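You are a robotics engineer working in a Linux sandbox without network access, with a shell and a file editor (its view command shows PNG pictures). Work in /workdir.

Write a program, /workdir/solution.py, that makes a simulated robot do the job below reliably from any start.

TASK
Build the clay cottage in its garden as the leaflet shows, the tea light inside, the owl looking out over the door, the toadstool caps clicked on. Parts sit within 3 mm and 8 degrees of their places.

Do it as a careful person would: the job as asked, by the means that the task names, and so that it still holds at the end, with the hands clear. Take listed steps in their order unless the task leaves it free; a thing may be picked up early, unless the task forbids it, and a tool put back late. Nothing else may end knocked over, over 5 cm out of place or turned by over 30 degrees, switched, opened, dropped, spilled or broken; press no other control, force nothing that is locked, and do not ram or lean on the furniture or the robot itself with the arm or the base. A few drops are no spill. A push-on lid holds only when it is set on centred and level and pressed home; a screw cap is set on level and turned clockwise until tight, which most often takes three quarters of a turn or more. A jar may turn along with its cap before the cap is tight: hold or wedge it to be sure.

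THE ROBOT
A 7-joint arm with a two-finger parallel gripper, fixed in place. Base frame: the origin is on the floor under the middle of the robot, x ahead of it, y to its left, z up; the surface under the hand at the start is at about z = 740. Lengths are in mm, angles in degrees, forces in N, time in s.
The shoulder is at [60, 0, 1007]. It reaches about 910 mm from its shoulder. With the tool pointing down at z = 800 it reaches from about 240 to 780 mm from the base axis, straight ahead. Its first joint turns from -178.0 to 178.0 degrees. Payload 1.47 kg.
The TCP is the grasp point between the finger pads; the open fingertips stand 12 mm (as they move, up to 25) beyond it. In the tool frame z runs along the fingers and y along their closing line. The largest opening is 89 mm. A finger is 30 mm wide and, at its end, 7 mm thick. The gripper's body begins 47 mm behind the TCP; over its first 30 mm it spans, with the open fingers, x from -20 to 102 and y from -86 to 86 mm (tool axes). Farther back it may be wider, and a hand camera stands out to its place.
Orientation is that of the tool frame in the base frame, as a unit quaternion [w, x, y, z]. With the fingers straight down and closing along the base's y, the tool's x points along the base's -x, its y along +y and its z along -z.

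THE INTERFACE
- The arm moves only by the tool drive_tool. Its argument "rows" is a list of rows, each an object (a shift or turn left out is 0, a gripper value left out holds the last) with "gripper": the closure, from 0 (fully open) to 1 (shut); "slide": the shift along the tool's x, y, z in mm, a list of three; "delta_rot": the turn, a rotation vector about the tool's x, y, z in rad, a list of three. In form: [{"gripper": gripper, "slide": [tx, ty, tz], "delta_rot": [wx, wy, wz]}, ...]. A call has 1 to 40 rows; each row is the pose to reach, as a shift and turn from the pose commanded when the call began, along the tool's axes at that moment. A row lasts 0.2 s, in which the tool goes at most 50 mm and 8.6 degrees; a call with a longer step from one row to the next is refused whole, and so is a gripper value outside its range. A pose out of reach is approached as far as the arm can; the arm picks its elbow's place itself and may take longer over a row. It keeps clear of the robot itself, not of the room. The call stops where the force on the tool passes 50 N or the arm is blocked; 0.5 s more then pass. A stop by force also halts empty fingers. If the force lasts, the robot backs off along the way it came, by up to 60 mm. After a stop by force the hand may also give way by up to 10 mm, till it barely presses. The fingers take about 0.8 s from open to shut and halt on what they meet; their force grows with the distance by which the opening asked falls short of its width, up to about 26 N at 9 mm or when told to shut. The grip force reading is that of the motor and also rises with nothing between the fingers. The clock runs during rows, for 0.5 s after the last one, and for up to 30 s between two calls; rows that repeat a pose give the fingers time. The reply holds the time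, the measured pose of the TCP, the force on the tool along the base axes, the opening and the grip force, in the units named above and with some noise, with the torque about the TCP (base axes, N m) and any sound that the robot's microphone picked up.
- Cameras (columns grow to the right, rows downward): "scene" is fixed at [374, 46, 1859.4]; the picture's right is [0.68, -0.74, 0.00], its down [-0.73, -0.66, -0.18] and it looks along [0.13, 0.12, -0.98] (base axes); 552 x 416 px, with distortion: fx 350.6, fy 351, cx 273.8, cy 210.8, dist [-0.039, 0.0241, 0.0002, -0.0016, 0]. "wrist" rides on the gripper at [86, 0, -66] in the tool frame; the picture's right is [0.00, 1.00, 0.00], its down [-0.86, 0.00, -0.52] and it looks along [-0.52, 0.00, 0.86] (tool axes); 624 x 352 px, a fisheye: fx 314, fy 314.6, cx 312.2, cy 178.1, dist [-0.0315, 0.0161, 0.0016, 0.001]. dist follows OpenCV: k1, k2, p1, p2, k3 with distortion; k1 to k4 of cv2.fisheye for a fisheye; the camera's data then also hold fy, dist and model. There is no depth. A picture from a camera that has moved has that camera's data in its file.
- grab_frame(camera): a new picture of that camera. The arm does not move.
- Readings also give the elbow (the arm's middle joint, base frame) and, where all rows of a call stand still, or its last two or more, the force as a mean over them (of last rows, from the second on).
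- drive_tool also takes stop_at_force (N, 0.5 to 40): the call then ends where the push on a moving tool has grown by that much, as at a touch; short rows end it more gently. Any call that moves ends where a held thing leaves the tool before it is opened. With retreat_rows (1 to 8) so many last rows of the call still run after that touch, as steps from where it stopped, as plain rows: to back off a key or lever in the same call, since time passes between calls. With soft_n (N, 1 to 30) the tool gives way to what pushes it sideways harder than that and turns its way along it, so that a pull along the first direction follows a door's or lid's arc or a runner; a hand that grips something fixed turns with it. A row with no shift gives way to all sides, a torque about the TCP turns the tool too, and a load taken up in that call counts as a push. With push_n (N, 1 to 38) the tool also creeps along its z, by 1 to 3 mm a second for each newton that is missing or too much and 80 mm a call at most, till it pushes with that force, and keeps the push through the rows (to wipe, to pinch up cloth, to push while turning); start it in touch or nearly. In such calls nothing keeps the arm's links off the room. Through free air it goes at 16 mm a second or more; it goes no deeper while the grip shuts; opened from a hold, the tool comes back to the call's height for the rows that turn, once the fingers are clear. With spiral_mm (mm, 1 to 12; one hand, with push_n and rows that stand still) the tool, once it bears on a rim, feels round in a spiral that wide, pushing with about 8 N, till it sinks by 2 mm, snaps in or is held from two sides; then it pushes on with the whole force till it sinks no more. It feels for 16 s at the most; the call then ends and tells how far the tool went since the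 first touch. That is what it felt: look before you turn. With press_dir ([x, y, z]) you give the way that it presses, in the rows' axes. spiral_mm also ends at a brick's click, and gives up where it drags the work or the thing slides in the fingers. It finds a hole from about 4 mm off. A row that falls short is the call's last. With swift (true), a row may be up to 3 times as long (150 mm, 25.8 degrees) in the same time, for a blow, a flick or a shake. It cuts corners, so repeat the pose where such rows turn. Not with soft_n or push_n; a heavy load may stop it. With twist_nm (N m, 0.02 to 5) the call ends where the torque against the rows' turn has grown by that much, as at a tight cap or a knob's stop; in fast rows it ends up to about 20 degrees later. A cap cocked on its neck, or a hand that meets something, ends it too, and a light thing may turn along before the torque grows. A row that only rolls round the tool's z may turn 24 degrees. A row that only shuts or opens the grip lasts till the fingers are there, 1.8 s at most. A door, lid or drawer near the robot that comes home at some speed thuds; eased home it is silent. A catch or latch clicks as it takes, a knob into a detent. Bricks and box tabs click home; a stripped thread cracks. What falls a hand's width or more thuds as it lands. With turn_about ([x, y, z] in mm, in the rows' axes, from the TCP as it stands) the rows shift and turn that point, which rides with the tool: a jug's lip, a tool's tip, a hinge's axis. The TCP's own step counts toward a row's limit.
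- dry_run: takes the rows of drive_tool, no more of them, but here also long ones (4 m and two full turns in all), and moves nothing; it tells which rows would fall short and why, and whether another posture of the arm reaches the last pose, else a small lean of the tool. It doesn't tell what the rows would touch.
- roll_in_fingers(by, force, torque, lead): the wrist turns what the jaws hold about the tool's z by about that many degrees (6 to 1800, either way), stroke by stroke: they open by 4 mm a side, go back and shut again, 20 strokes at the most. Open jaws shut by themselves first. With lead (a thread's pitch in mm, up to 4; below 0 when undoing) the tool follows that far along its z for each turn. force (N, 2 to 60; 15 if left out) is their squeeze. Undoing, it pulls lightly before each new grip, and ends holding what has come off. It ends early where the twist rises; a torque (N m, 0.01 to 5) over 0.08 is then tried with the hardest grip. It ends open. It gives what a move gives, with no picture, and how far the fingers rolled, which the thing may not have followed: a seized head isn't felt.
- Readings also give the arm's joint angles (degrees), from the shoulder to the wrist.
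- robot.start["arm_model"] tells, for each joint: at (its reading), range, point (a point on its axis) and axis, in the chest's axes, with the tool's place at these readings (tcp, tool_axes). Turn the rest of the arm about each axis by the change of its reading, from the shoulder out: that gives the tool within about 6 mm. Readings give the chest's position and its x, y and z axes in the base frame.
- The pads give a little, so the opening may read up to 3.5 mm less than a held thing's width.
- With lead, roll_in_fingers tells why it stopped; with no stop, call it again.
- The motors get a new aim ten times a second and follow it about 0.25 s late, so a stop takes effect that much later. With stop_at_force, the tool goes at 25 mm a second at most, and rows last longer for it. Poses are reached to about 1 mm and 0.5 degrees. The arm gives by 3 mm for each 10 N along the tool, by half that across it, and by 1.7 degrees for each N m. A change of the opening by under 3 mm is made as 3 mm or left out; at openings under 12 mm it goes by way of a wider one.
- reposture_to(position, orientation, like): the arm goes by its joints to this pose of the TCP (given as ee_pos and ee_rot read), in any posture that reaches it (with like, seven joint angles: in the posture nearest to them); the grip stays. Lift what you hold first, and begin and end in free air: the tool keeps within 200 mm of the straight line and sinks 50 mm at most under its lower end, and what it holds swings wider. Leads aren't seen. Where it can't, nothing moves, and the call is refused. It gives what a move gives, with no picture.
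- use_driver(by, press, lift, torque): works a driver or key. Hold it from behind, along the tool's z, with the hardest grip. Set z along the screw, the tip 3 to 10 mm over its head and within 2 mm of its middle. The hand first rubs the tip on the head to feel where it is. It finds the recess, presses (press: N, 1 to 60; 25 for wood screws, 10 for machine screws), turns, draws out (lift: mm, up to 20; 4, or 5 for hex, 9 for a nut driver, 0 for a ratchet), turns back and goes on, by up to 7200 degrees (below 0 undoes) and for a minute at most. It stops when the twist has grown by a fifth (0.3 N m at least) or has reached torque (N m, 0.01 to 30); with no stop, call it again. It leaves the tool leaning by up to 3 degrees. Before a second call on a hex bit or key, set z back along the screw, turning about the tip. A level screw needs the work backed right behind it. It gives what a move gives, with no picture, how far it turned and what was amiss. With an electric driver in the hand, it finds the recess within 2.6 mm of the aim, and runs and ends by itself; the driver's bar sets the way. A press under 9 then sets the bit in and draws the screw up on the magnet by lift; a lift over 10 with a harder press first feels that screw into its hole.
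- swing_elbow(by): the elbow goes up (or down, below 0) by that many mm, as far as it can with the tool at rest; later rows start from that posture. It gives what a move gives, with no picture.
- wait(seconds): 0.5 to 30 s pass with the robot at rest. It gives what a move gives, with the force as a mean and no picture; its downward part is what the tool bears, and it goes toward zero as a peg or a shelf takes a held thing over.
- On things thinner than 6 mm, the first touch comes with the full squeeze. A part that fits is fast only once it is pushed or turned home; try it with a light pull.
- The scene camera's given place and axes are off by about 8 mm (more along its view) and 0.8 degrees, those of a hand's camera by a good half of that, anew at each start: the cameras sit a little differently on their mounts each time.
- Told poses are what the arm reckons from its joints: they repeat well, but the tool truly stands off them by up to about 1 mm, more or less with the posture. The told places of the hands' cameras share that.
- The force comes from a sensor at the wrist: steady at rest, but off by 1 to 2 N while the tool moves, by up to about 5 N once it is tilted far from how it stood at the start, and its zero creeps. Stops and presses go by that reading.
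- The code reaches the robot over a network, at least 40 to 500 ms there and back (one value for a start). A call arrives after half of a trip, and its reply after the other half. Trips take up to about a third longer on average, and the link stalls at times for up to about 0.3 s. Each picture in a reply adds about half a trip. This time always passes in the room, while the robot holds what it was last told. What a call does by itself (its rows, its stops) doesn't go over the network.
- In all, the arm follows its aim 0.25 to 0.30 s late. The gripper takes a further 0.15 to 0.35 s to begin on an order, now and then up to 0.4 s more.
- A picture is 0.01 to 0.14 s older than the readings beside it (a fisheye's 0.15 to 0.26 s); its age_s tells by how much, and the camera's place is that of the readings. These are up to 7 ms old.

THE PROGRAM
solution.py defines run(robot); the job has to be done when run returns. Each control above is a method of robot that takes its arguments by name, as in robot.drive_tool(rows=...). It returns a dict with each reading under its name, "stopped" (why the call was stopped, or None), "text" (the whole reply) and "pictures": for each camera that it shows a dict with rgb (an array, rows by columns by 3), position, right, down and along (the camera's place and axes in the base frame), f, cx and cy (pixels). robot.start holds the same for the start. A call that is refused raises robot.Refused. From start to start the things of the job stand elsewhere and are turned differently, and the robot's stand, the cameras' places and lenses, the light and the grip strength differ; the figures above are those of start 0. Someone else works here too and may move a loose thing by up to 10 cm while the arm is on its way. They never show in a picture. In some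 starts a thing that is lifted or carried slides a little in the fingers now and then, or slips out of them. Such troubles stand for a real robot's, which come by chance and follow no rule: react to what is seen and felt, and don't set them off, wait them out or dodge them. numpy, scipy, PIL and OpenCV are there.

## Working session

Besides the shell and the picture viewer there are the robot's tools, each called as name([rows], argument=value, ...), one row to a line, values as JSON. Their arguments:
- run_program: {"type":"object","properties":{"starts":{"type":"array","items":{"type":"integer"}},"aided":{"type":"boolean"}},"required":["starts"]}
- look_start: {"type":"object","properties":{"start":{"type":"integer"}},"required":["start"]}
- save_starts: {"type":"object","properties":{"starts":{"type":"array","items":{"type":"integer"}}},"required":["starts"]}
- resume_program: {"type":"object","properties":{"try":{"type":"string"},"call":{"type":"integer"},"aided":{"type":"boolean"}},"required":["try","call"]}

Start 0 reads:
time_s: 0.0
ee_pos: [231.7, 329.0, 1076.4]
ee_rot: [0.0, 0.0, 1.0, 0.0]
force: [0.0, 0.0, 0.0]
torque: [0.0, 0.0, 0.0]
opening: 88.8
grasp_force: 0.0
joint angles: [60.3, -20.9, 1.7, 119.7, 0.6, 81.1, -118.1]
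elbow: [30.9, -46.9, 1298.9]
chest position: [-0.1, -0.0, 1007.0]
chest axes: [[1.0, 0.0004, 0.0], [-0.0004, 1.0, 0.0], [0.0, 0.0, 1.0]]
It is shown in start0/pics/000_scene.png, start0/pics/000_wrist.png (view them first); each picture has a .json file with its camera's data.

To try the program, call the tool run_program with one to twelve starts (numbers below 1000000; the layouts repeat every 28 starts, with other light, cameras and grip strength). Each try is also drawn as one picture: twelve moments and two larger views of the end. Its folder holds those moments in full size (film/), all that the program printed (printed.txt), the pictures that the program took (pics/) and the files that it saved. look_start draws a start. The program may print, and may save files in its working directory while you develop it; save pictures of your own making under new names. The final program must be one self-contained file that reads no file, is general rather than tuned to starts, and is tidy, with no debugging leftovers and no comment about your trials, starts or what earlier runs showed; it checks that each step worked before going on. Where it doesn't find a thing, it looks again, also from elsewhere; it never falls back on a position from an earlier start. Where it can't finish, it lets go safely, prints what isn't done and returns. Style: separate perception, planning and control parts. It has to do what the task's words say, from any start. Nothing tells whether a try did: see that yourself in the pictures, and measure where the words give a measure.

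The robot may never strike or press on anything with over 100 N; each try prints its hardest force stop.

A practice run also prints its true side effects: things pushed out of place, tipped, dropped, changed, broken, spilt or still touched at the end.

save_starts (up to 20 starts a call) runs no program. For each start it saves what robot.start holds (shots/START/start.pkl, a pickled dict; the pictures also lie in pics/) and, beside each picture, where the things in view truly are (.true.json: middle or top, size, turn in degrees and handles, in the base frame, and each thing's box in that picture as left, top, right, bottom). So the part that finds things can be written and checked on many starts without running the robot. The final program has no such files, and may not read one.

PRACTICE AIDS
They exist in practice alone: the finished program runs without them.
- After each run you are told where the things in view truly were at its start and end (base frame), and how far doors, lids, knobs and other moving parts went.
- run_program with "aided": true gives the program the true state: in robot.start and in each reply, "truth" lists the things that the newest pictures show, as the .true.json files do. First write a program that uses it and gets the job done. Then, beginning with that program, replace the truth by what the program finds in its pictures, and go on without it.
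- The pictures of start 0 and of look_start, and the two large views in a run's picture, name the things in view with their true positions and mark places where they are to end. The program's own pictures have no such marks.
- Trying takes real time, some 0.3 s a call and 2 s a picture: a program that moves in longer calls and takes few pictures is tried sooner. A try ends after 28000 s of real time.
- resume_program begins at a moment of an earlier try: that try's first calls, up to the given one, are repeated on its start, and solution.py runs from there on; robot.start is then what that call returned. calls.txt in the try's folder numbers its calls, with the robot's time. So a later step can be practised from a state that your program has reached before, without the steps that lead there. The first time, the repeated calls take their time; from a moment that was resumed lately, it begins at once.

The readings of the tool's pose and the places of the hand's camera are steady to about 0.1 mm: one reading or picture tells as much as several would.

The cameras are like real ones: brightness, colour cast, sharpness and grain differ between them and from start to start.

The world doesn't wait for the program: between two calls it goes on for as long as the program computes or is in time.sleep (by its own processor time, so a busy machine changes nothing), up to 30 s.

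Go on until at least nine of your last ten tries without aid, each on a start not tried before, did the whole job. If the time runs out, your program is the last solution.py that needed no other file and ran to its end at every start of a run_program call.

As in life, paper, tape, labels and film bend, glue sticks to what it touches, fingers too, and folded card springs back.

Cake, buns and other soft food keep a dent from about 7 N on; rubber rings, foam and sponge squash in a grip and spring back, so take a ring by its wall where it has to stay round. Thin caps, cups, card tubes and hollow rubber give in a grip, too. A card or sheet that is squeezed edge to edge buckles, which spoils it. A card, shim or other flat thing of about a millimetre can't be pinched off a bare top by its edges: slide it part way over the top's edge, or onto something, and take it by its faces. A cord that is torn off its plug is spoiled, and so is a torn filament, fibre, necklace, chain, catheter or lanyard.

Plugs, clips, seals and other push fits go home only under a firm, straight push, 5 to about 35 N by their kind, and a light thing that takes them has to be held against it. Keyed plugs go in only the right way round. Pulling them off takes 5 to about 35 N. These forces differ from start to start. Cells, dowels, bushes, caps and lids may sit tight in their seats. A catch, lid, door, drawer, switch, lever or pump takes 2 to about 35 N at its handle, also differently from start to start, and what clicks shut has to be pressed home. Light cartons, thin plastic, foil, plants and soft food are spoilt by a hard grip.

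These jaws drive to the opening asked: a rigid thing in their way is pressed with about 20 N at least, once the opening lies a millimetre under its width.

```bash
cd /workdir; ls -laR . | head -50; cat start0/pics/*.json; nproc; free -g; python3 -c "import cv2, scipy, numpy, sys; print(cv2.__version__, scipy.__version__, numpy.__version__, sys.version)"
```

```text
.:
total 16
drwxr-xr-x  4 agent agent 4096 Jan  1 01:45 .
drwxr-xr-x 22 root  root  4096 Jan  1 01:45 ..
drwxr-xr-x  2 agent agent 4096 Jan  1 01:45 pics
drwxr-xr-x  3 agent agent 4096 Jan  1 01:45 start0

./pics:
total 8
drwxr-xr-x 2 agent agent 4096 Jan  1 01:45 .
drwxr-xr-x 4 agent agent 4096 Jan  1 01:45 ..

./start0:
total 12
drwxr-xr-x 3 agent agent 4096 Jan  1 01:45 .
drwxr-xr-x 4 agent agent 4096 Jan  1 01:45 ..
drwxr-xr-x 2 agent agent 4096 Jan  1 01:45 pics

./start0/pics:
total 732
drwxr-xr-x 2 agent agent   4096 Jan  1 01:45 .
drwxr-xr-x 3 agent agent   4096 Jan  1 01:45 ..
-rw-r--r-- 1 agent agent    273 Jan  1  1970 000_scene.json
-rw-r--r-- 1 agent agent 382813 Jan  1  1970 000_scene.png
-rw-r--r-- 1 agent agent    260 Jan  1  1970 000_wrist.json
-rw-r--r-- 1 agent agent 346353 Jan  1  1970 000_wrist.png
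{"position": [374.0, 46.0, 1859.4], "right": [0.6757, -0.7372, 0.0], "down": [-0.7253, -0.6648, -0.1788], "along": [0.1318, 0.1208, -0.9839], "f": 350.6, "cx": 273.8, "cy": 210.8, "fy": 351.0, "dist": [-0.039, 0.0241, 0.0002, -0.0016, 0], "model": "radial", "age_s": 0.057}{"position": [145.0, 329.0, 1142.6], "right": [0.0, 1.0, -0.0], "down": [0.8551, 0.0001, 0.5185], "along": [0.5185, -0.0, -0.8551], "f": 314.0, "cx": 312.2, "cy": 178.1, "fy": 314.6, "dist": [-0.0315, 0.0161, 0.0016, 0.001], "model": "fisheye", "age_s": 0.229}2
               total        used        free      shared  buff/cache   available
Mem:               3           0           3           0           0           3
Swap:              0           0           0
4.12.0 1.16.1 2.3.5 3.13.15 (main, Aug  5 2026, 12:25:43) [GCC 15.3.0]
```

View /workdir/start0/pics/000_scene.png

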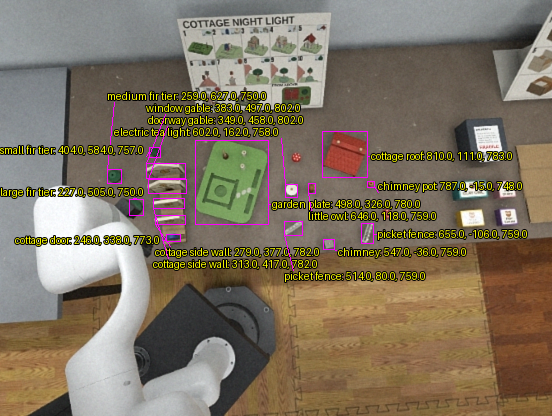

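View /workdir/start0/pics/000_wrist.png

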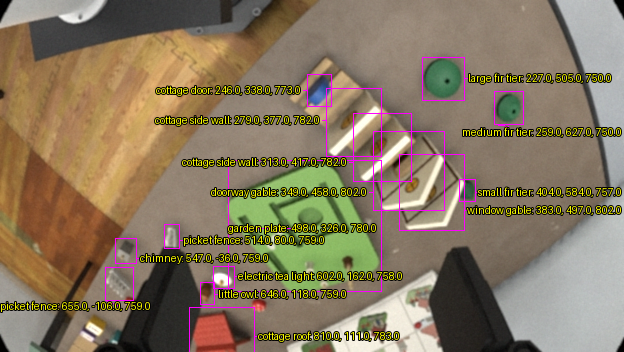

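save_starts(starts=[0,1,2,3,4,5,6,7,8,9,10,11,12,13,14,15,16,17,18,19])

```text
shots/0: start.pkl, pics/000_scene.true.json, pics/000_wrist.true.json
shots/1: start.pkl, pics/000_scene.true.json, pics/000_wrist.true.json
shots/2: start.pkl, pics/000_scene.true.json, pics/000_wrist.true.json
shots/3: start.pkl, pics/000_scene.true.json, pics/000_wrist.true.json
shots/4: start.pkl, pics/000_scene.true.json, pics/000_wrist.true.json
shots/5: start.pkl, pics/000_scene.true.json, pics/000_wrist.true.json
shots/6: start.pkl, pics/000_scene.true.json, pics/000_wrist.true.json
shots/7: start.pkl, pics/000_scene.true.json, pics/000_wrist.true.json
shots/8: start.pkl, pics/000_scene.true.json, pics/000_wrist.true.json
shots/9: start.pkl, pics/000_scene.true.json, pics/000_wrist.true.json
shots/10: start.pkl, pics/000_scene.true.json, pics/000_wrist.true.json
shots/11: start.pkl, pics/000_scene.true.json, pics/000_wrist.true.json
shots/12: start.pkl, pics/000_scene.true.json, pics/000_wrist.true.json
shots/13: start.pkl, pics/000_scene.true.json, pics/000_wrist.true.json
shots/14: start.pkl, pics/000_scene.true.json, pics/000_wrist.true.json
shots/15: start.pkl, pics/000_scene.true.json, pics/000_wrist.true.json
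shots/16: start.pkl, pics/000_scene.true.json, pics/000_wrist.true.json
shots/17: start.pkl, pics/000_scene.true.json, pics/000_wrist.true.json
shots/18: start.pkl, pics/000_scene.true.json, pics/000_wrist.true.json
shots/19: start.pkl, pics/000_scene.true.json, pics/000_wrist.true.json
```

look_start(start=1)

```text
time_s: 0.0
ee_pos: [123.2, 518.5, 1066.1]
ee_rot: [0.0, 0.0, 1.0, 0.0]
force: [0.0, 0.0, 0.0]
torque: [0.0, 0.0, 0.0]
opening: 88.9
grasp_force: 0.1
joint angles: [82.7, 8.7, 0.4, 90.1, 0.0, 81.2, -96.9]
elbow: [71.9, 94.9, 1288.9]
chest position: [0.2, 0.1, 1007.0]
chest axes: [[1.0, 0.0, 0.0], [0.0, 1.0, 0.0], [0.0, 0.0, 1.0]]
pictures: runs/002_start1/pics/000_scene.png, runs/002_start1/pics/000_wrist.png
```

```bash
cd /workdir; ls -R shots/0 runs; cat shots/0/pics/000_scene.true.json; echo; cat shots/0/pics/000_wrist.true.json; python3 -c "
import pickle
s=pickle.load(open('shots/0/start.pkl','rb'))
for k,v in s.items():
    if k!='pictures': print(k, repr(v))
for k,v in s['pictures'].items():
    print(k,{a:(b if a!='rgb' else b.shape) for a,b in v.items()})
"
```

```text
runs:
002_start1

runs/002_start1:
pics

runs/002_start1/pics:
000_scene.json
000_scene.png
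000_wrist.json
000_wrist.png

shots/0:
pics
start.pkl

shots/0/pics:
000_scene.json
000_scene.png
000_scene.true.json
000_wrist.json
000_wrist.png
000_wrist.true.json
{"time_s": 0.0, "things": [{"name": "garden plate", "centre": [498.0, 326.0, 780.0], "size": [250.0, 184.0, 80.0], "yaw": 26.0, "tilt": 0, "foot_top_z": [740.0, 820.0], "box": [195, 140, 268, 224]}, {"name": "electric tea light", "centre": [602.0, 162.0, 758.0], "size": [37.0, 37.0, 36.0], "yaw": -57.0, "tilt": 0, "foot_top_z": [740.0, 776.0], "box": [285, 184, 297, 197]}, {"name": "cottage door", "centre": [246.0, 338.0, 773.0], "size": [28.0, 13.0, 54.0], "yaw": -41.0, "tilt": 0, "foot_top_z": [746.0, 800.0], "box": [166, 234, 180, 241]}, {"name": "doorway gable", "centre": [349.0, 458.0, 802.0], "size": [100.0, 14.0, 112.0], "yaw": -41.0, "tilt": 0, "foot_top_z": [746.0, 858.0], "box": [148, 179, 186, 193]}, {"name": "cottage side wall", "centre": [279.0, 377.0, 782.0], "size": [74.0, 9.0, 72.0], "yaw": -41.0, "tilt": 0, "foot_top_z": [746.0, 818.0], "box": [155, 215, 185, 224]}, {"name": "window gable", "centre": [383.0, 497.0, 802.0], "size": [100.0, 14.0, 112.0], "yaw": -41.0, "tilt": 0, "foot_top_z": [746.0, 858.0], "box": [146, 163, 185, 178]}, {"name": "cottage side wall", "centre": [313.0, 417.0, 782.0], "size": [74.0, 9.0, 72.0], "yaw": -41.0, "tilt": 0, "foot_top_z": [746.0, 818.0], "box": [153, 198, 184, 208]}, {"name": "cottage roof", "centre": [810.0, 111.0, 783.0], "size": [124.0, 109.0, 86.0], "yaw": 22.0, "tilt": 0, "foot_top_z": [740.0, 826.0], "box": [322, 131, 367, 177]}, {"name": "chimney", "centre": [547.0, -36.0, 759.0], "size": [26.0, 26.0, 39.0], "yaw": 55.0, "tilt": 0, "foot_top_z": [740.0, 779.0], "box": [323, 239, 334, 249]}, {"name": "chimney pot", "centre": [787.0, -15.0, 748.0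], "size": [16.0, 16.0, 16.0], "yaw": 135.0, "tilt": 0, "foot_top_z": [740.0, 756.0], "box": [367, 181, 374, 187]}, {"name": "little owl", "centre": [646.0, 118.0, 759.0], "size": [24.0, 22.0, 38.0], "yaw": 44.0, "tilt": 0, "foot_top_z": [740.0, 778.0], "box": [308, 183, 315, 193]}, {"name": "large fir tier", "centre": [227.0, 505.0, 750.0], "size": [54.0, 54.0, 20.0], "yaw": 134.0, "tilt": 0, "foot_top_z": [740.0, 760.0], "box": [129, 199, 143, 215]}, {"name": "medium fir tier", "centre": [259.0, 627.0, 750.0], "size": [44.0, 44.0, 20.0], "yaw": -105.0, "tilt": 0, "foot_top_z": [740.0, 760.0], "box": [107, 169, 121, 183]}, {"name": "small fir tier", "centre": [404.0, 584.0, 757.0], "size": [32.0, 32.0, 34.0], "yaw": 67.0, "tilt": 0, "foot_top_z": [740.0, 774.0], "box": [149, 147, 160, 157]}, {"name": "picket fence", "centre": [655.0, -106.0, 759.0], "size": [62.0, 14.0, 39.0], "yaw": -159.0, "tilt": 0, "foot_top_z": [740.0, 779.0], "box": [361, 223, 373, 243]}, {"name": "picket fence", "centre": [514.0, 80.0, 759.0], "size": [62.0, 14.0, 39.0], "yaw": 165.0, "tilt": 0, "foot_top_z": [740.0, 779.0], "box": [284, 221, 302, 235]}]}
{"time_s": 0.0, "things": [{"name": "garden plate", "centre": [498.0, 326.0, 780.0], "size": [250.0, 184.0, 80.0], "yaw": 26.0, "tilt": 0, "foot_top_z": [740.0, 820.0], "box": [228, 160, 381, 291]}, {"name": "electric tea light", "centre": [602.0, 162.0, 758.0], "size": [37.0, 37.0, 36.0], "yaw": -57.0, "tilt": 0, "foot_top_z": [740.0, 776.0], "box": [213, 266, 234, 288]}, {"name": "cottage door", "centre": [246.0, 338.0, 773.0], "size": [28.0, 13.0, 54.0], "yaw": -41.0, "tilt": 0, "foot_top_z": [746.0, 800.0], "box": [307, 74, 331, 106]}, {"name": "doorway gable", "centre": [349.0, 458.0, 802.0], "size": [100.0, 14.0, 112.0], "yaw": -41.0, "tilt":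 0, "foot_top_z": [746.0, 858.0], "box": [373, 131, 444, 210]}, {"name": "cottage side wall", "centre": [279.0, 377.0, 782.0], "size": [74.0, 9.0, 72.0], "yaw": -41.0, "tilt": 0, "foot_top_z": [746.0, 818.0], "box": [326, 88, 381, 156]}, {"name": "window gable", "centre": [383.0, 497.0, 802.0], "size": [100.0, 14.0, 112.0], "yaw": -41.0, "tilt": 0, "foot_top_z": [746.0, 858.0], "box": [399, 154, 464, 230]}, {"name": "cottage side wall", "centre": [313.0, 417.0, 782.0], "size": [74.0, 9.0, 72.0], "yaw": -41.0, "tilt": 0, "foot_top_z": [746.0, 818.0], "box": [353, 113, 411, 181]}, {"name": "cottage roof", "centre": [810.0, 111.0, 783.0], "size": [124.0, 109.0, 86.0], "yaw": 22.0, "tilt": 0, "foot_top_z": [740.0, 826.0], "box": [189, 307, 254, 363]}, {"name": "chimney", "centre": [547.0, -36.0, 759.0], "size": [26.0, 26.0, 39.0], "yaw": 55.0, "tilt": 0, "foot_top_z": [740.0, 779.0], "box": [115, 238, 136, 263]}, {"name": "chimney pot", "centre": [787.0, -15.0, 748.0], "size": [16.0, 16.0, 16.0], "yaw": 135.0, "tilt": 0, "foot_top_z": [740.0, 756.0]}, {"name": "little owl", "centre": [646.0, 118.0, 759.0], "size": [24.0, 22.0, 38.0], "yaw": 44.0, "tilt": 0, "foot_top_z": [740.0, 778.0], "box": [200, 282, 214, 304]}, {"name": "large fir tier", "centre": [227.0, 505.0, 750.0], "size": [54.0, 54.0, 20.0], "yaw": 134.0, "tilt": 0, "foot_top_z": [740.0, 760.0], "box": [422, 57, 464, 100]}, {"name": "medium fir tier", "centre": [259.0, 627.0, 750.0], "size": [44.0, 44.0, 20.0], "yaw": -105.0, "tilt": 0, "foot_top_z": [740.0, 760.0], "box": [494, 91, 523, 124]}, {"name": "small fir tier", "centre": [404.0, 584.0, 757.0], "size": [32.0, 32.0, 34.0], "yaw": 67.0, "tilt": 0, "foot_top_z": [740.0, 774.0], "box": [459, 179, 475, 201]}, {"name": "picket fence", "centre": [655.0, -106.0,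 759.0], "size": [62.0, 14.0, 39.0], "yaw": -159.0, "tilt": 0, "foot_top_z": [740.0, 779.0], "box": [105, 267, 133, 300]}, {"name": "picket fence", "centre": [514.0, 80.0, 759.0], "size": [62.0, 14.0, 39.0], "yaw": 165.0, "tilt": 0, "foot_top_z": [740.0, 779.0], "box": [164, 224, 179, 248]}]}stopped None
text 'time_s: 0.0\nee_pos: [231.7, 329.0, 1076.4]\nee_rot: [0.0, 0.0, 1.0, 0.0]\nforce: [0.0, 0.0, 0.0]\ntorque: [0.0, 0.0, 0.0]\nopening: 88.8\ngrasp_force: 0.0\njoint angles: [60.3, -20.9, 1.7, 119.7, 0.6, 81.1, -118.1]\nelbow: [30.9, -46.9, 1298.9]\nchest position: [-0.1, -0.0, 1007.0]\nchest axes: [[1.0, 0.0004, 0.0], [-0.0004, 1.0, 0.0], [0.0, 0.0, 1.0]]'
time_s 0.0
ee_pos [231.7, 329.0, 1076.4]
ee_rot [0.0, 0.0, 1.0, 0.0]
force [0.0, 0.0, 0.0]
torque [0.0, 0.0, 0.0]
opening 88.8
grasp_force 0.0
joint angles [60.3, -20.9, 1.7, 119.7, 0.6, 81.1, -118.1]
elbow [30.9, -46.9, 1298.9]
chest position [-0.1, -0.0, 1007.0]
chest axes [[1.0, 0.0004, 0.0], [-0.0004, 1.0, 0.0], [0.0, 0.0, 1.0]]
arm_model {'at': [60.32, -20.85, 1.75, 119.71, 0.6, 81.11, -118.15], 'range': [[-175.0, 175.0], [-116.0, 118.0], [-175.0, 175.0], [-3.0, 181.0], [-175.0, 175.0], [-95.0, 178.0], [-175.0, 175.0]], 'point': [[60.0, 0.0, 0.0], [60.0, 0.0, 0.0], [8.4, -90.6, 273.8], [31.2, -47.2, 292.5], [195.8, 262.1, 316.2], [195.8, 262.1, 316.2], [231.7, 329.1, 219.3]], 'axis': [[0.0, 0.0, 1.0], [-0.8688, 0.4952, 0.0], [-0.1763, -0.3092, 0.9345], [-0.8825, 0.4703, -0.0108], [0.4661, 0.8712, -0.1542], [-0.8818, 0.4717, -0.0005], [0.0006, 0.0, -1.0]], 'slides': [False, False, False, False, False, False, False], 'tcp': [231.8, 329.1, 69.5], 'tool_axes': [[-1.0, 0.0, -0.0006], [0.0, 1.0, 0.0], [0.0006, 0.0, -1.0]]}
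scene {'position': array([ 374. ,   46. , 1859.4]), 'right': array([ 0.6757, -0.7372,  0.    ]), 'down': array([-0.7253, -0.6648, -0.1788]), 'along': array([ 0.1318,  0.1208, -0.9839]), 'f': 350.6, 'cx': 273.8, 'cy': 210.8, 'fy': 351.0, 'dist': array([-0.039 ,  0.0241,  0.0002, -0.0016,  0.    ]), 'model': 'radial', 'age_s': 0.057, 'rgb': (416, 552, 3)}
wrist {'position': array([ 145. ,  329. , 1142.6]), 'right': array([ 0.,  1., -0.]), 'down': array([8.551e-01, 1.000e-04, 5.185e-01]), 'along': array([ 0.5185, -0.    , -0.8551]), 'f': 314.0, 'cx': 312.2, 'cy': 178.1, 'fy': 314.6, 'dist': array([-0.0315,  0.0161,  0.0016,  0.001 ]), 'model': 'fisheye', 'age_s': 0.229, 'rgb': (352, 624, 3)}
```

View /workdir/runs/002_start1/pics/000_scene.png

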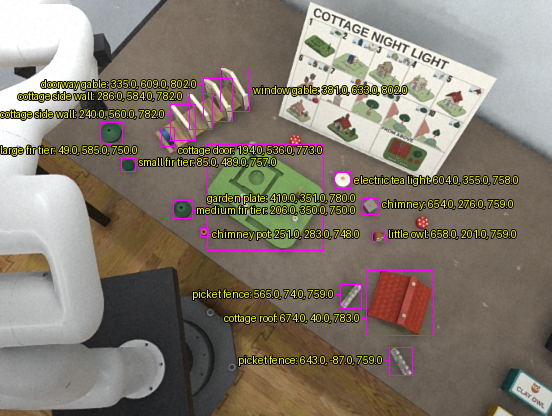

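View /workdir/runs/002_start1/pics/000_wrist.png

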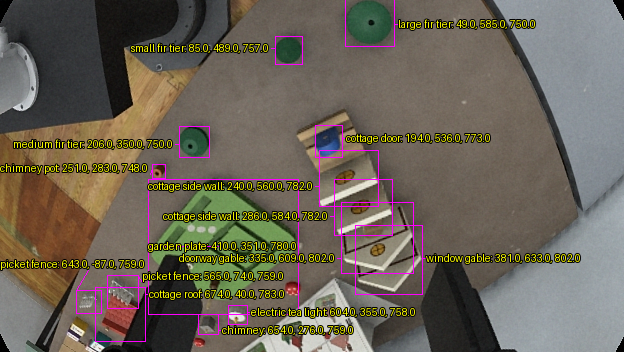

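```bash
cd /workdir; mkdir -p v; python3 -c "
import pickle, cv2, numpy as np
for i in (0,1):
    s=pickle.load(open(f'shots/{i}/start.pkl','rb'))
    im=s['pictures']['scene']['rgb'][:,:,::-1]
    cv2.imwrite(f'v/s{i}.png', cv2.resize(im,None,fx=3,fy=3,interpolation=cv2.INTER_CUBIC))
ims=[]
for i in range(20):
    s=pickle.load(open(f'shots/{i}/start.pkl','rb'))
    ims.append(s['pictures']['scene']['rgb'][:,:,::-1])
    print(i, s['ee_pos'], s['ee_rot'], s['pictures']['scene']['position'], s['pictures']['scene']['f'], s['chest position'], s['pictures']['wrist']['f'], s['pictures']['wrist']['position'], s['pictures']['wrist']['rgb'].shape, ims[-1].shape)
for k in range(2):
    rows=[np.hstack(ims[k*9+r*3:k*9+r*3+3]) for r in range(3)]
    cv2.imwrite(f'v/all{k}.png', np.vstack(rows))
"; for i in 1 2 3 4 5; do python3 -c "
import json
print(sorted(set(t['name'] for c in ('scene','wrist') for t in json.load(open('shots/$i/pics/000_%s.true.json'%c))['things'])))"; done
```

```text
0 [231.7, 329.0, 1076.4] [0.0, 0.0, 1.0, 0.0] [ 374.    46.  1859.4] 350.6 [-0.1, -0.0, 1007.0] 314.0 [ 145.   329.  1142.6] (352, 624, 3) (416, 552, 3)
1 [123.2, 518.5, 1066.1] [0.0, 0.0, 1.0, 0.0] [ 368.4    7.8 1842.9] 464.0 [0.2, 0.1, 1007.0] 314.0 [  36.4  518.6 1132.5] (352, 624, 3) (416, 552, 3)
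2 [182.3, 456.3, 1032.4] [0.0, 0.001, 1.0, 0.0] [ 471.5 -171.3 2161. ] 537.6 [0.1, -0.1, 1007.0] 314.0 [  96.3  456.2 1098.4] (352, 624, 3) (416, 552, 3)
3 [396.1, 7.4, 1040.2] [0.0, 0.0, 1.0, 0.0] [ 564.8  -55.5 1787.2] 340.9 [-0.1, 0.0, 1007.1] 314.0 [ 309.1    7.6 1106.1] (352, 624, 3) (416, 552, 3)
4 [175.2, 449.5, 1009.3] [0.0, -0.001, 1.0, 0.0] [ 363.1  -52.3 1772.4] 516.8 [-0.1, -0.1, 1006.9] 314.0 [  88.6  449.6 1075.6] (352, 624, 3) (416, 552, 3)
5 [404.5, 233.1, 1080.6] [0.001, 0.0, 1.0, 0.001] [ 283.7   81.3 1844.8] 481.8 [0.1, 0.1, 1007.1] 314.0 [ 318.   232.9 1146.6] (352, 624, 3) (416, 552, 3)
6 [395.1, 241.4, 1060.0] [0.0, -0.001, 1.0, 0.0] [ 395.4  116.3 1905.3] 460.2 [-0.1, -0.2, 1006.9] 314.0 [ 308.9  241.6 1126.1] (352, 624, 3) (416, 552, 3)
7 [457.1, -137.3, 1033.9] [0.0, 0.0, 1.0, 0.0] [ 212.   -34.9 2217.8] 537.6 [0.0, 0.2, 1007.1] 314.0 [ 370.1 -137.2 1099.8] (352, 624, 3) (416, 552, 3)
8 [67.4, 379.0, 1059.1] [0.0, 0.002, 1.0, 0.0] [ 363.4  131.9 1875.7] 367.8 [-0.1, -0.0, 1007.0] 314.0 [ -19.   379.  1125.4] (352, 624, 3) (416, 552, 3)
9 [353.2, 341.4, 1104.6] [0.0, 0.0, 1.0, 0.0] [ 379.2 -574.6 1905. ] 537.6 [0.0, 0.1, 1007.0] 314.0 [ 266.6  341.7 1170.9] (352, 624, 3) (416, 552, 3)
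10 [419.6, 165.5, 1061.7] [0.0, 0.0, 1.0, 0.0] [ -84.3  980.9 1828.2] 537.6 [0.3, 0.2, 1006.9] 314.0 [ 333.1  165.2 1128. ] (352, 624, 3) (416, 552, 3)
11 [377.4, -26.4, 1103.2] [0.0, 0.0, 1.0, 0.0] [ 110.3  228.3 1852. ] 464.7 [-0.0, -0.0, 1006.9] 314.0 [ 291.5  -26.8 1169.4] (352, 624, 3) (416, 552, 3)
12 [336.5, 289.9, 1019.9] [0.0, 0.0, 1.0, 0.0] [ 132.1  118.2 2172.8] 537.6 [-0.2, -0.1, 1007.0] 314.0 [ 250.1  289.4 1086.3] (352, 624, 3) (416, 552, 3)
13 [351.1, 120.7, 1105.7] [-0.001, 0.0, 1.0, 0.0] [ 196.   -93.1 2201.6] 537.6 [-0.2, 0.1, 1007.1] 314.0 [ 264.8  121.  1171.9] (352, 624, 3) (416, 552, 3)
14 [372.4, -121.3, 1079.9] [-0.001, 0.0, 1.0, 0.001] [ 217.2   65.  1842.6] 408.4 [-0.2, 0.0, 1006.7] 314.0 [ 285.5 -121.2 1146.1] (352, 624, 3) (416, 552, 3)
15 [426.4, 50.1, 1076.7] [0.0, -0.001, 1.0, 0.002] [  50.9  177.7 1789.8] 416.8 [0.0, 0.1, 1007.0] 314.0 [ 339.6   49.5 1142.9] (352, 624, 3) (416, 552, 3)
16 [442.5, 298.8, 1019.6] [0.0, 0.0, 1.0, 0.0] [ 158.3  211.2 1867.8] 433.9 [0.0, 0.1, 1006.9] 314.0 [ 355.8  298.9 1085.8] (352, 624, 3) (416, 552, 3)
17 [249.4, 412.7, 1022.8] [0.0, 0.0, 1.0, 0.0] [ 434.9  -12.8 1883.7] 411.7 [-0.0, -0.2, 1006.8] 314.0 [ 163.   412.8 1089. ] (352, 624, 3) (416, 552, 3)
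18 [204.5, 325.6, 1084.1] [0.001, -0.001, 1.0, 0.0] [ 183.9  291.  1895.5] 426.0 [-0.0, -0.0, 1006.9] 314.0 [ 118.1  325.1 1150.2] (352, 624, 3) (416, 552, 3)
19 [415.4, 335.8, 1014.5] [0.0, 0.0, 1.0, 0.0] [ 356.   189.5 1805.1] 388.4 [-0.1, 0.1, 1007.1] 314.0 [ 328.8  335.2 1080.5] (352, 624, 3) (416, 552, 3)
['chimney', 'chimney pot', 'cottage door', 'cottage roof', 'cottage side wall', 'doorway gable', 'electric tea light', 'garden plate', 'large fir tier', 'little owl', 'medium fir tier', 'picket fence', 'small fir tier', 'window gable']
['chimney', 'chimney pot', 'cottage door', 'cottage roof', 'cottage side wall', 'doorway gable', 'electric tea light', 'garden plate', 'large fir tier', 'little owl', 'medium fir tier', 'picket fence', 'small fir tier', 'window gable']
['chimney', 'chimney pot', 'cottage door', 'cottage roof', 'cottage side wall', 'doorway gable', 'electric tea light', 'garden plate', 'large fir tier', 'little owl', 'medium fir tier', 'picket fence', 'small fir tier', 'window gable']
['chimney', 'chimney pot', 'cottage door', 'cottage roof', 'cottage side wall', 'doorway gable', 'electric tea light', 'garden plate', 'large fir tier', 'little owl', 'medium fir tier', 'picket fence', 'small fir tier', 'window gable']
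['chimney', 'chimney pot', 'cottage door', 'cottage roof', 'cottage side wall', 'doorway gable', 'electric tea light', 'garden plate', 'large fir tier', 'little owl', 'medium fir tier', 'picket fence', 'small fir tier', 'window gable']
```

View /workdir/v/s1.png

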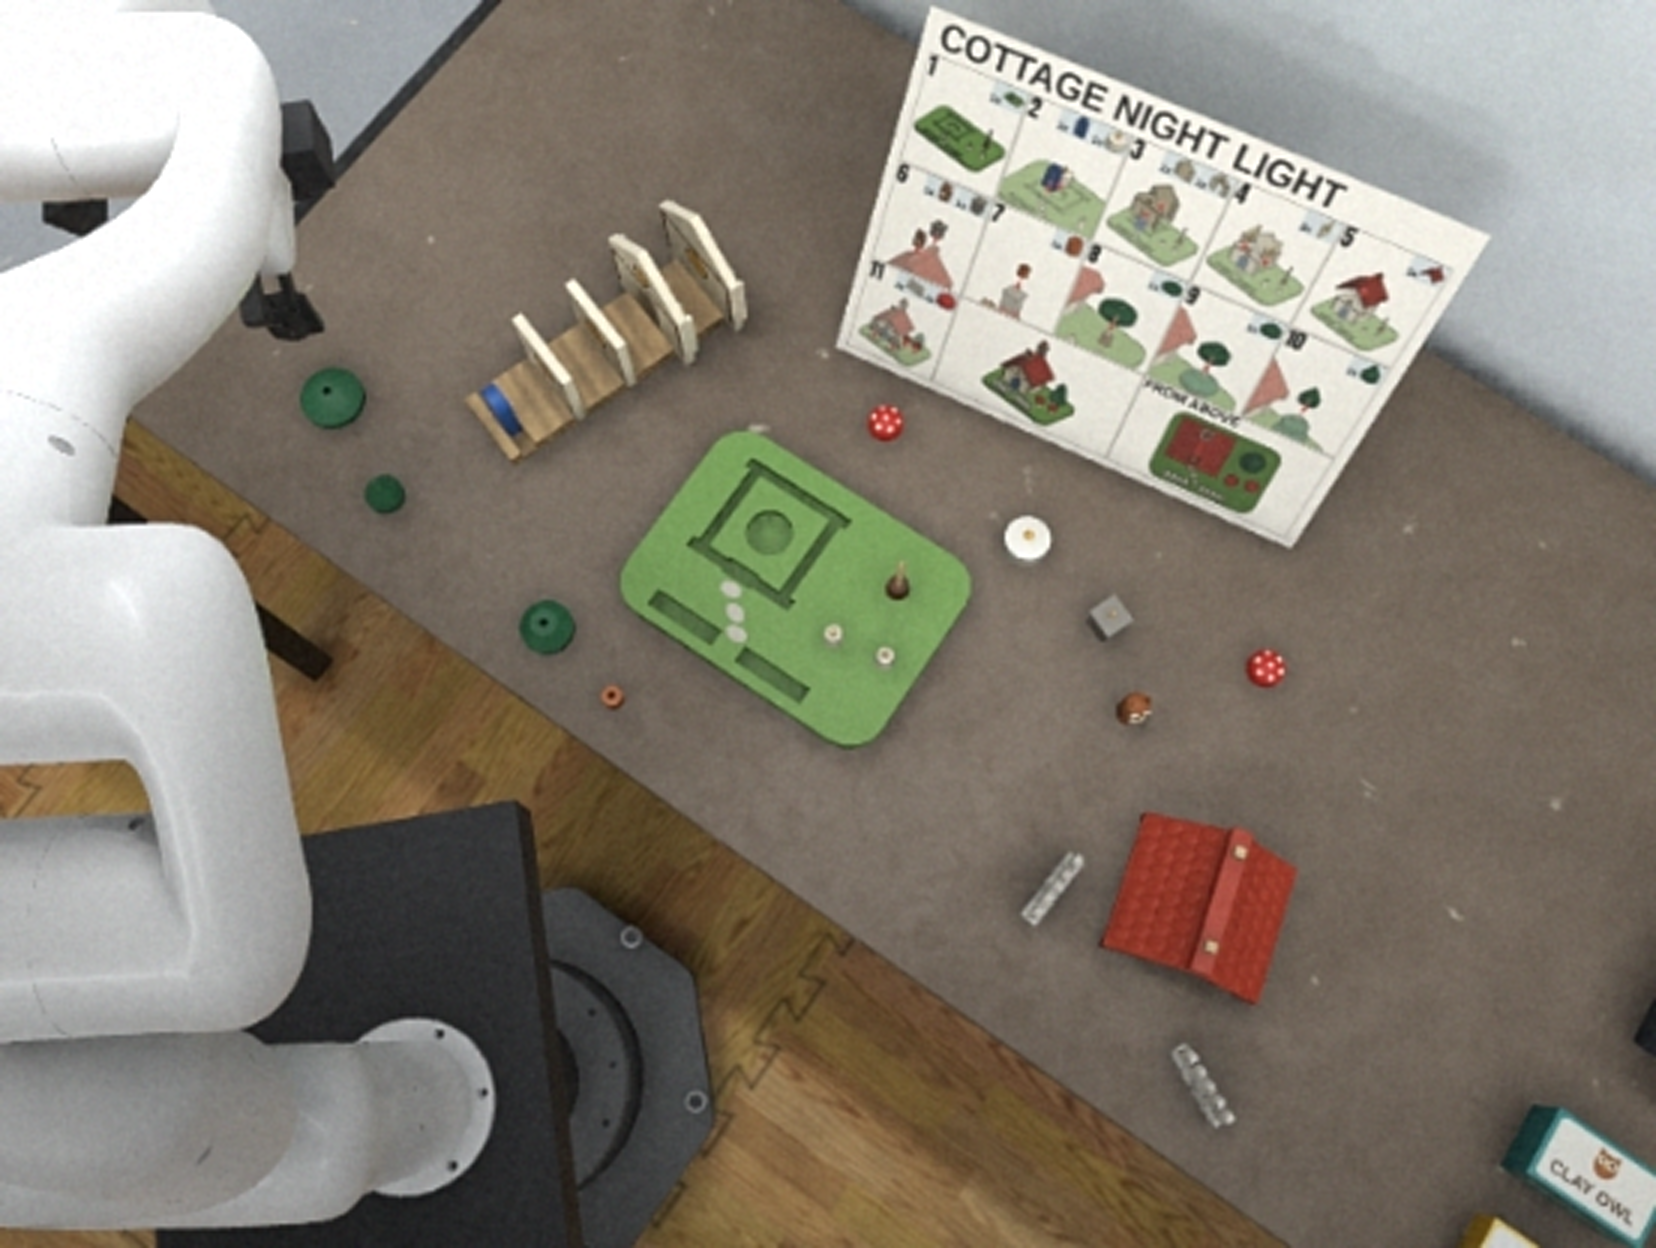

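View /workdir/v/all0.png

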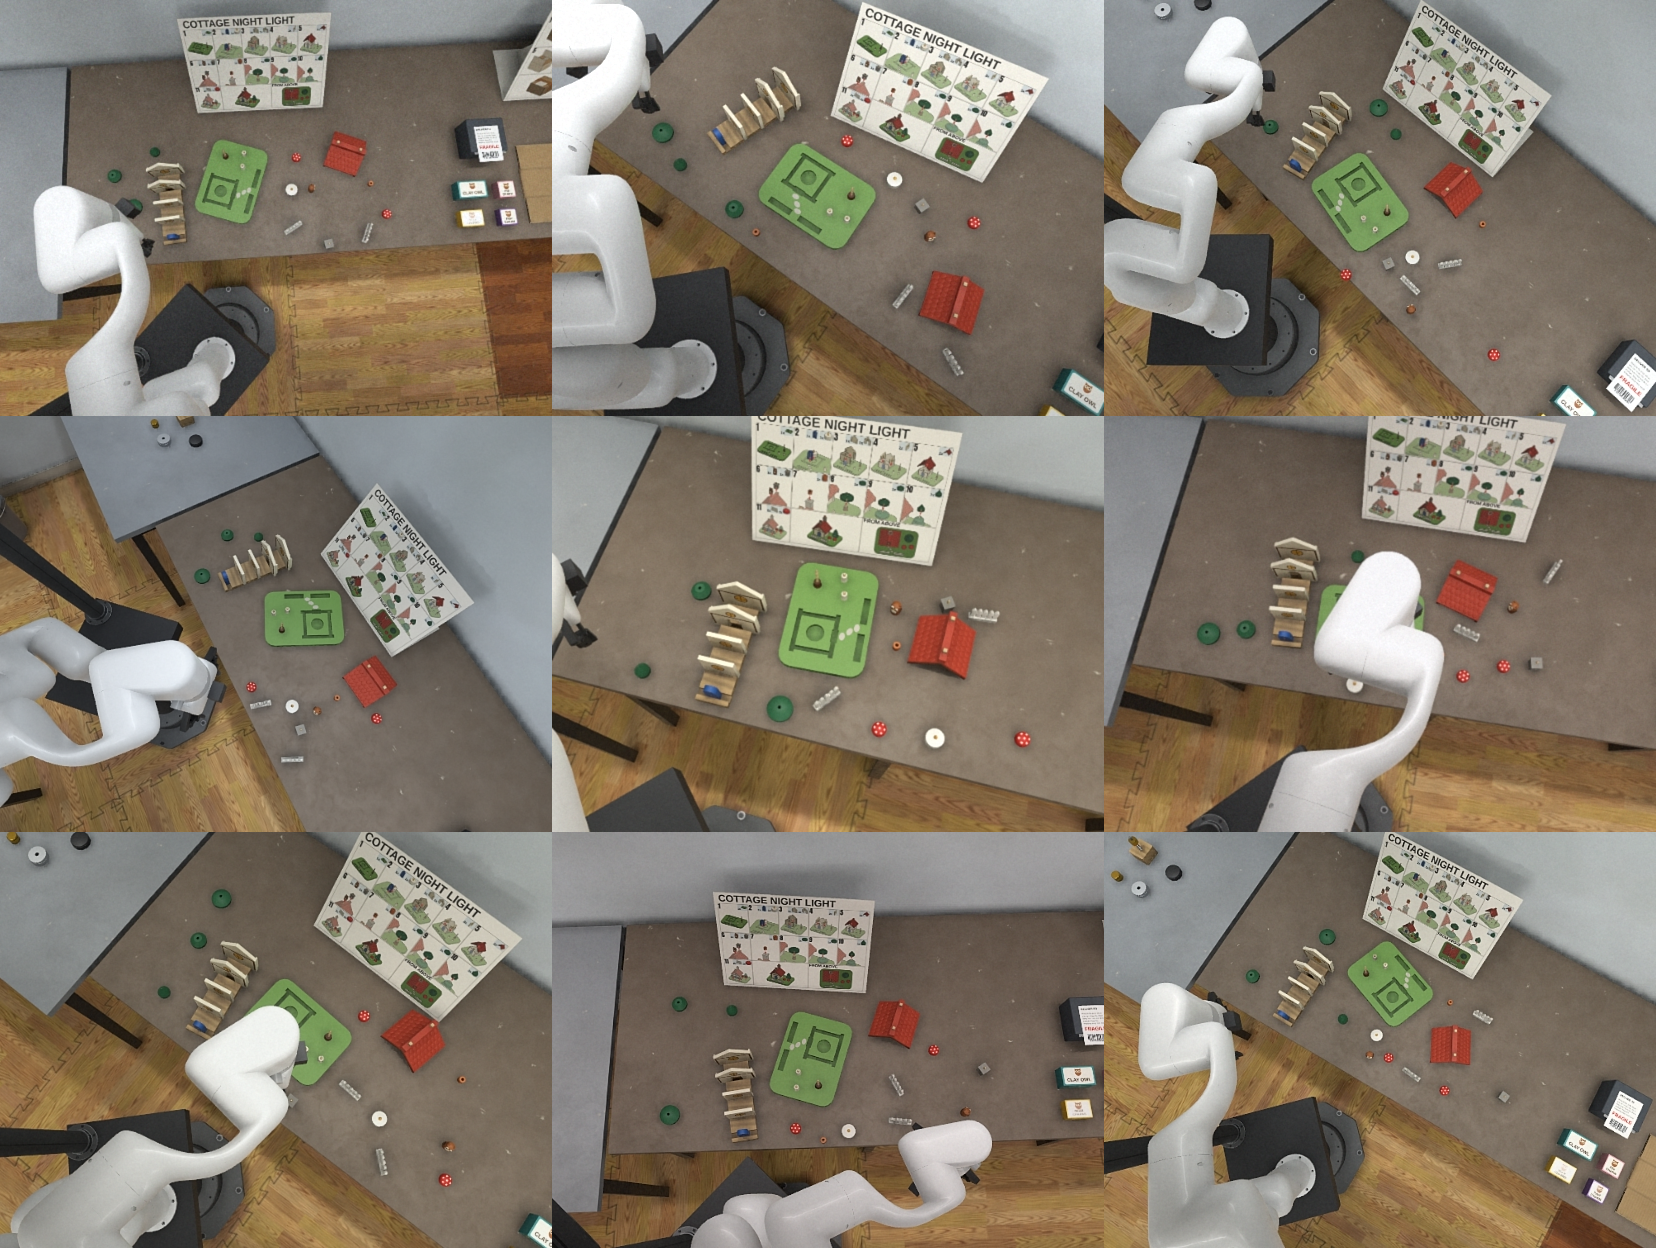

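save_starts(starts=[20,21,22,23,24,25,26,27])

```text
shots/20: start.pkl, pics/000_scene.true.json, pics/000_wrist.true.json
shots/21: start.pkl, pics/000_scene.true.json, pics/000_wrist.true.json
shots/22: start.pkl, pics/000_scene.true.json, pics/000_wrist.true.json
shots/23: start.pkl, pics/000_scene.true.json, pics/000_wrist.true.json
shots/24: start.pkl, pics/000_scene.true.json, pics/000_wrist.true.json
shots/25: start.pkl, pics/000_scene.true.json, pics/000_wrist.true.json
shots/26: start.pkl, pics/000_scene.true.json, pics/000_wrist.true.json
shots/27: start.pkl, pics/000_scene.true.json, pics/000_wrist.true.json
```

```bash
cd /workdir; sleep 5; python3 -c "
import pickle, cv2, numpy as np, json
ims=[]
for i in range(28):
    try: s=pickle.load(open(f'shots/{i}/start.pkl','rb'))
    except Exception as e: print(e); continue
    ims.append(s['pictures']['scene']['rgb'][:,:,::-1])
    T={}
    for c in ('scene','wrist'):
        for t in json.load(open(f'shots/{i}/pics/000_{c}.true.json'))['things']:
            T[(t['name'],tuple(t['centre']))]=t
    out=[]
    for t in T.values():
        c=t['centre']; r=np.hypot(c[0]-60,c[1])
        if t['name'] in ('garden plate','cottage door','window gable','doorway gable','cottage roof','little owl'):
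            out.append('%s(%d,%d,%d y%d r%d)'%(t['name'].split()[-1][:3]+t['name'][0],c[0],c[1],c[2],t['yaw'],r))
    rs=[np.hypot(t['centre'][0]-60,t['centre'][1]) for t in T.values()]
    print(i,len(T),' '.join(sorted(out)),'r %d..%d'%(min(rs),max(rs)))
for k in range(3):
    if len(ims)>=k*9+9:
        rows=[np.hstack(ims[k*9+r*3:k*9+r*3+3]) for r in range(3)]
        cv2.imwrite(f'v/all{k}.png', np.vstack(rows))
"
```

```text
0 16 dooc(246,338,773 y-41 r385) gabd(349,458,802 y-41 r541) gabw(383,497,802 y-41 r592) owll(646,118,759 y44 r597) plag(498,326,780 y26 r546) rooc(810,111,783 y22 r758) r 385..758
1 16 dooc(194,536,773 y-63 r552) gabd(335,609,802 y-63 r668) gabw(381,633,802 y-63 r709) owll(658,201,759 y3 r630) plag(410,351,780 y-44 r495) rooc(674,40,783 y-31 r615) r 341..709
2 16 dooc(230,406,773 y-32 r440) gabd(313,541,802 y-32 r597) gabw(341,585,802 y-32 r648) owll(546,8,759 y-160 r486) plag(410,308,780 y-55 r466) rooc(671,340,783 y-46 r699) r 440..727
3 16 dooc(264,397,773 y-49 r446) gabd(383,502,802 y-49 r596) gabw(422,537,802 y-49 r647) owll(661,74,759 y-27 r605) plag(546,345,780 y-162 r596) rooc(793,206,783 y-130 r761) r 409..761
4 16 dooc(299,301,773 y-45 r384) gabd(411,414,802 y-45 r542) gabw(448,451,802 y-45 r594) owll(726,270,759 y-68 r718) plag(592,328,780 y48 r624) rooc(761,146,783 y-48 r716) r 384..833
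5 16 dooc(272,437,773 y-42 r485) gabd(377,555,802 y-42 r639) gabw(412,594,802 y-42 r690) owll(755,183,759 y-116 r718) plag(451,350,780 y-42 r524) rooc(695,284,783 y-153 r695) r 378..858
6 16 dooc(227,414,773 y-36 r446) gabd(321,541,802 y-36 r600) gabw(351,583,802 y-36 r651) owll(794,37,759 y-42 r734) plag(468,374,780 y-50 r553) rooc(761,307,783 y-59 r765) r 419..826
7 16 dooc(199,263,773 y-38 r297) gabd(295,388,802 y-38 r453) gabw(327,430,802 y-38 r506) owll(654,-139,759 y100 r610) plag(478,277,780 y-153 r501) rooc(714,171,783 y-65 r675) r 289..728
8 16 dooc(137,483,773 y-46 r489) gabd(251,594,802 y-46 r623) gabw(289,630,802 y-46 r670) owll(369,294,759 y-19 r426) plag(491,505,780 y114 r663) rooc(621,257,783 y-18 r617) r 426..765
9 16 dooc(292,444,773 y-39 r500) gabd(392,567,802 y-39 r657) gabw(425,607,802 y-39 r708) owll(825,97,759 y107 r771) plag(435,321,780 y-45 r493) rooc(619,379,783 y43 r675) r 357..771
10 16 dooc(460,323,773 y-96 r514) gabd(618,306,802 y-96 r636) gabw(670,300,802 y-96 r679) owll(469,-137,759 y-36 r431) plag(577,63,780 y106 r520) rooc(628,-240,783 y-51 r616) r 312..768
11 16 dooc(275,449,773 y-65 r497) gabd(418,517,802 y-65 r628) gabw(465,539,802 y-65 r674) owll(743,139,759 y77 r697) plag(569,290,780 y-92 r585) rooc(857,202,783 y64 r822) r 454..822
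12 16 dooc(125,621,773 y-48 r624) gabd(244,727,802 y-48 r749) gabw(282,761,802 y-48 r792) owll(687,152,759 y26 r645) plag(330,523,780 y136 r588) rooc(502,301,783 y165 r534) r 418..810
13 16 dooc(220,406,773 y-32 r436) gabd(305,539,802 y-32 r592) gabw(333,583,802 y-32 r643) owll(534,-45,759 y100 r476) plag(452,337,780 y-32 r516) rooc(667,186,783 y-101 r634) r 436..668
14 16 dooc(346,333,773 y-85 r438) gabd(504,346,802 y-85 r562) gabw(555,350,802 y-85 r606) owll(460,-324,759 y69 r514) plag(499,115,780 y-119 r453) rooc(566,-136,783 y-85 r523) r 278..656
15 16 dooc(154,401,773 y-49 r411) gabd(274,504,802 y-49 r547) gabw(313,538,802 y-49 r594) owll(697,277,759 y82 r694) plag(444,369,780 y-39 r532) rooc(629,187,783 y-36 r598) r 292..751
16 16 dooc(191,346,773 y-34 r369) gabd(279,478,802 y-34 r525) gabw(308,521,802 y-34 r577) owll(593,-34,759 y-11 r534) plag(412,231,780 y-37 r421) rooc(683,119,783 y-156 r634) r 291..740
17 16 dooc(223,353,773 y-66 r388) gabd(368,417,802 y-66 r518) gabw(415,438,802 y-66 r563) owll(722,59,759 y-159 r664) plag(520,237,780 y-45 r517) rooc(848,104,783 y89 r794) r 388..794
18 16 dooc(192,461,773 y-45 r479) gabd(303,573,802 y-45 r622) gabw(340,610,802 y-45 r671) owll(624,109,759 y-148 r574) plag(443,474,780 y46 r609) rooc(680,272,783 y89 r677) r 460..759
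19 16 dooc(266,357,773 y-42 r412) gabd(372,475,802 y-42 r568) gabw(406,514,802 y-42 r619) owll(692,41,759 y-125 r633) plag(450,243,780 y156 r459) rooc(734,127,783 y-43 r685) r 412..813
20 16 dooc(397,182,773 y-70 r383) gabd(546,236,802 y-70 r540) gabw(595,254,802 y-70 r592) owll(328,-416,759 y-22 r494) plag(470,15,780 y-178 r410) rooc(416,-290,783 y-134 r459) r 318..721
21 16 dooc(214,370,773 y-55 r400) gabd(345,460,802 y-55 r541) gabw(388,490,802 y-55 r589) owll(447,90,759 y-120 r397) plag(524,326,780 y14 r567) rooc(668,104,783 y-42 r616) r 343..771
22 16 dooc(224,515,773 y-35 r540) gabd(316,644,802 y-35 r693) gabw(346,687,802 y-35 r744) owll(714,81,759 y-30 r658) plag(461,468,780 y-170 r616) rooc(625,298,783 y-42 r638) r 400..763
23 16 dooc(373,315,773 y-100 r444) gabd(529,289,802 y-100 r550) gabw(581,280,802 y-100 r591) owll(339,-49,759 y-125 r283) plag(435,104,780 y177 r389) rooc(644,-292,783 y-133 r652) r 283..723
24 16 dooc(233,421,773 y-31 r455) gabd(314,557,802 y-31 r612) gabw(341,602,802 y-31 r664) owll(512,165,759 y-146 r481) plag(507,415,780 y-55 r609) rooc(723,228,783 y140 r701) r 373..817
25 16 dooc(138,542,773 y-45 r547) gabd(250,654,802 y-45 r681) gabw(287,691,802 y-45 r727) owll(609,100,759 y-96 r558) plag(352,489,780 y34 r569) rooc(615,380,783 y-118 r672) r 423..782
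26 16 dooc(325,398,773 y-70 r478) gabd(474,452,802 y-70 r612) gabw(522,469,802 y-70 r658) owll(704,-240,759 y-61 r687) plag(486,188,780 y42 r465) rooc(750,68,783 y-111 r693) r 328..749
27 16 dooc(230,444,773 y-31 r475) gabd(312,580,802 y-31 r632) gabw(338,625,802 y-31 r684) owll(715,-102,759 y-179 r662) plag(536,419,780 y-117 r634) rooc(793,234,783 y-123 r769) r 411..769
```

```bash
cd /workdir; mkdir -p dev; cat > dev/base.py <<'EOF'
import numpy as np, cv2, pickle, time
from scipy.spatial.transform import Rotation as Rot

def qR(q): return Rot.from_quat([q[1],q[2],q[3],q[0]]).as_matrix()
def Rq(R):
    x,y,z,w=Rot.from_matrix(R).as_quat(); return [w,x,y,z]
def Rz(a): return Rot.from_euler('z',a,degrees=True).as_matrix()
def Ry(a): return Rot.from_euler('y',a,degrees=True).as_matrix()
def Rx(a): return Rot.from_euler('x',a,degrees=True).as_matrix()
DOWN=np.diag([-1.,1,-1])
def toolR(yaw,lean=0.):
    # yaw: direction the camera looks; lean>0: fingers point outward along yaw
    return Rz(yaw)@Ry(-lean)@DOWN
CAMP=np.array([86.,0,-66])
CAMA=np.array([-0.5185,0,0.8551])
def rays(p,uv):
    uv=np.asarray(uv,float).reshape(-1,1,2)
    K=np.array([[p['f'],0,p['cx']],[0,p['fy'],p['cy']],[0,0,1]])
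    if p['model']=='fisheye': n=cv2.fisheye.undistortPoints(uv,K,np.array(p['dist'],float))
    else: n=cv2.undistortPoints(uv,K,np.array(p['dist'],float))
    n=n.reshape(-1,2)
    return n[:,:1]*np.array(p['right'])+n[:,1:]*np.array(p['down'])+np.array(p['along'])
def onz(p,uv,z):
    d=rays(p,uv); o=np.array(p['position'])
    return o+d*((z-o[2])/d[:,2:])
class Arm:
    def __init__(s,robot):
        s.r=robot; s.last=robot.start; s.p=np.array(s.last['ee_pos']); s.R=qR(s.last['ee_rot']); s.log=[]
    def upd(s,o):
        s.last=o; s.p=np.array(o['ee_pos']); s.R=qR(o['ee_rot']); return o
    def move(s,p,R=None,g=None,step=40,**kw):
        R=s.R if R is None else R
        d=s.R.T@(np.array(p,float)-s.p); w=Rot.from_matrix(s.R.T@R).as_rotvec()
        n=int(max(1,np.ceil(np.linalg.norm(d)/step),np.ceil(np.degrees(np.linalg.norm(w))/8)))
        rows=[dict(slide=list(d*k/n),delta_rot=list(w*k/n)) for k in range(1,n+1)]
        if g is not None:
            for r in rows: r['gripper']=g
        o=s.upd(s.r.drive_tool(rows=rows,**kw))
        e=np.linalg.norm(s.p-p)
        if o['stopped'] or e>2: print('move',np.round(p),'err %.1f'%e,o['stopped'])
        return o
    def look(s,target,yaw,lean,dist,name=''):
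        R=toolR(yaw,lean); c=np.array(target,float)-dist*(R@CAMA)
        s.move(c-R@CAMP,R)
        return s.snap(name)
    def snap(s,name=''):
        o=s.r.grab_frame(camera='wrist')
        pic=dict(o['pictures']['wrist']); pic['name']=name; pic['ee_pos']=o.get('ee_pos',s.last['ee_pos']); pic['ee_rot']=o.get('ee_rot',s.last['ee_rot']); pic['truth']=o.get('truth'); pic['joints']=o.get('joint angles')
        s.log.append(pic); return pic
    def save(s): pickle.dump(s.log,open('log.pkl','wb'))
EOF
python3 -c "
import sys; sys.path.insert(0,'dev')
from base import *
s=pickle.load(open('shots/1/start.pkl','rb'))
p=s['pictures']['scene']
b=onz(p,np.array([(838,348),(1290,547)])/3,742); print(b,np.linalg.norm(b[0]-b[1]))
for z in (900,950,1000,1020):
    t=onz(p,np.array([(932,8),(1489,237)])/3,z); print(z,t,np.linalg.norm(t[0]-t[1]),np.linalg.norm(t[0]-b[0]))
s=pickle.load(open('shots/16/start.pkl','rb'))
cv2.imwrite('v/s.png', cv2.resize(s['pictures']['scene']['rgb'][:,:,::-1],None,fx=2,fy=2,interpolation=cv2.INTER_CUBIC))
"
```

```text
[[476.78459596 545.3756472  742.        ]
 [817.8642386  302.16084817 742.        ]] 418.9137871764069
900 [[588.36824521 750.54100361 900.        ]
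 [971.04967541 476.44185047 900.        ]] 470.7179864522365 281.97115854172733
950 [[576.70379271 711.15501338 950.        ]
 [939.09243311 451.59076072 950.        ]] 445.7568035880815 284.131385334452
1000 [[ 565.03934022  671.76902316 1000.        ]
 [ 907.1351908   426.73967098 1000.        ]] 420.7956207239264 300.5464778873378
1020 [[ 560.37355922  656.01462707 1020.        ]
 [ 894.35229388  416.79923508 1020.        ]] 410.8111475782643 310.6639641887085
```

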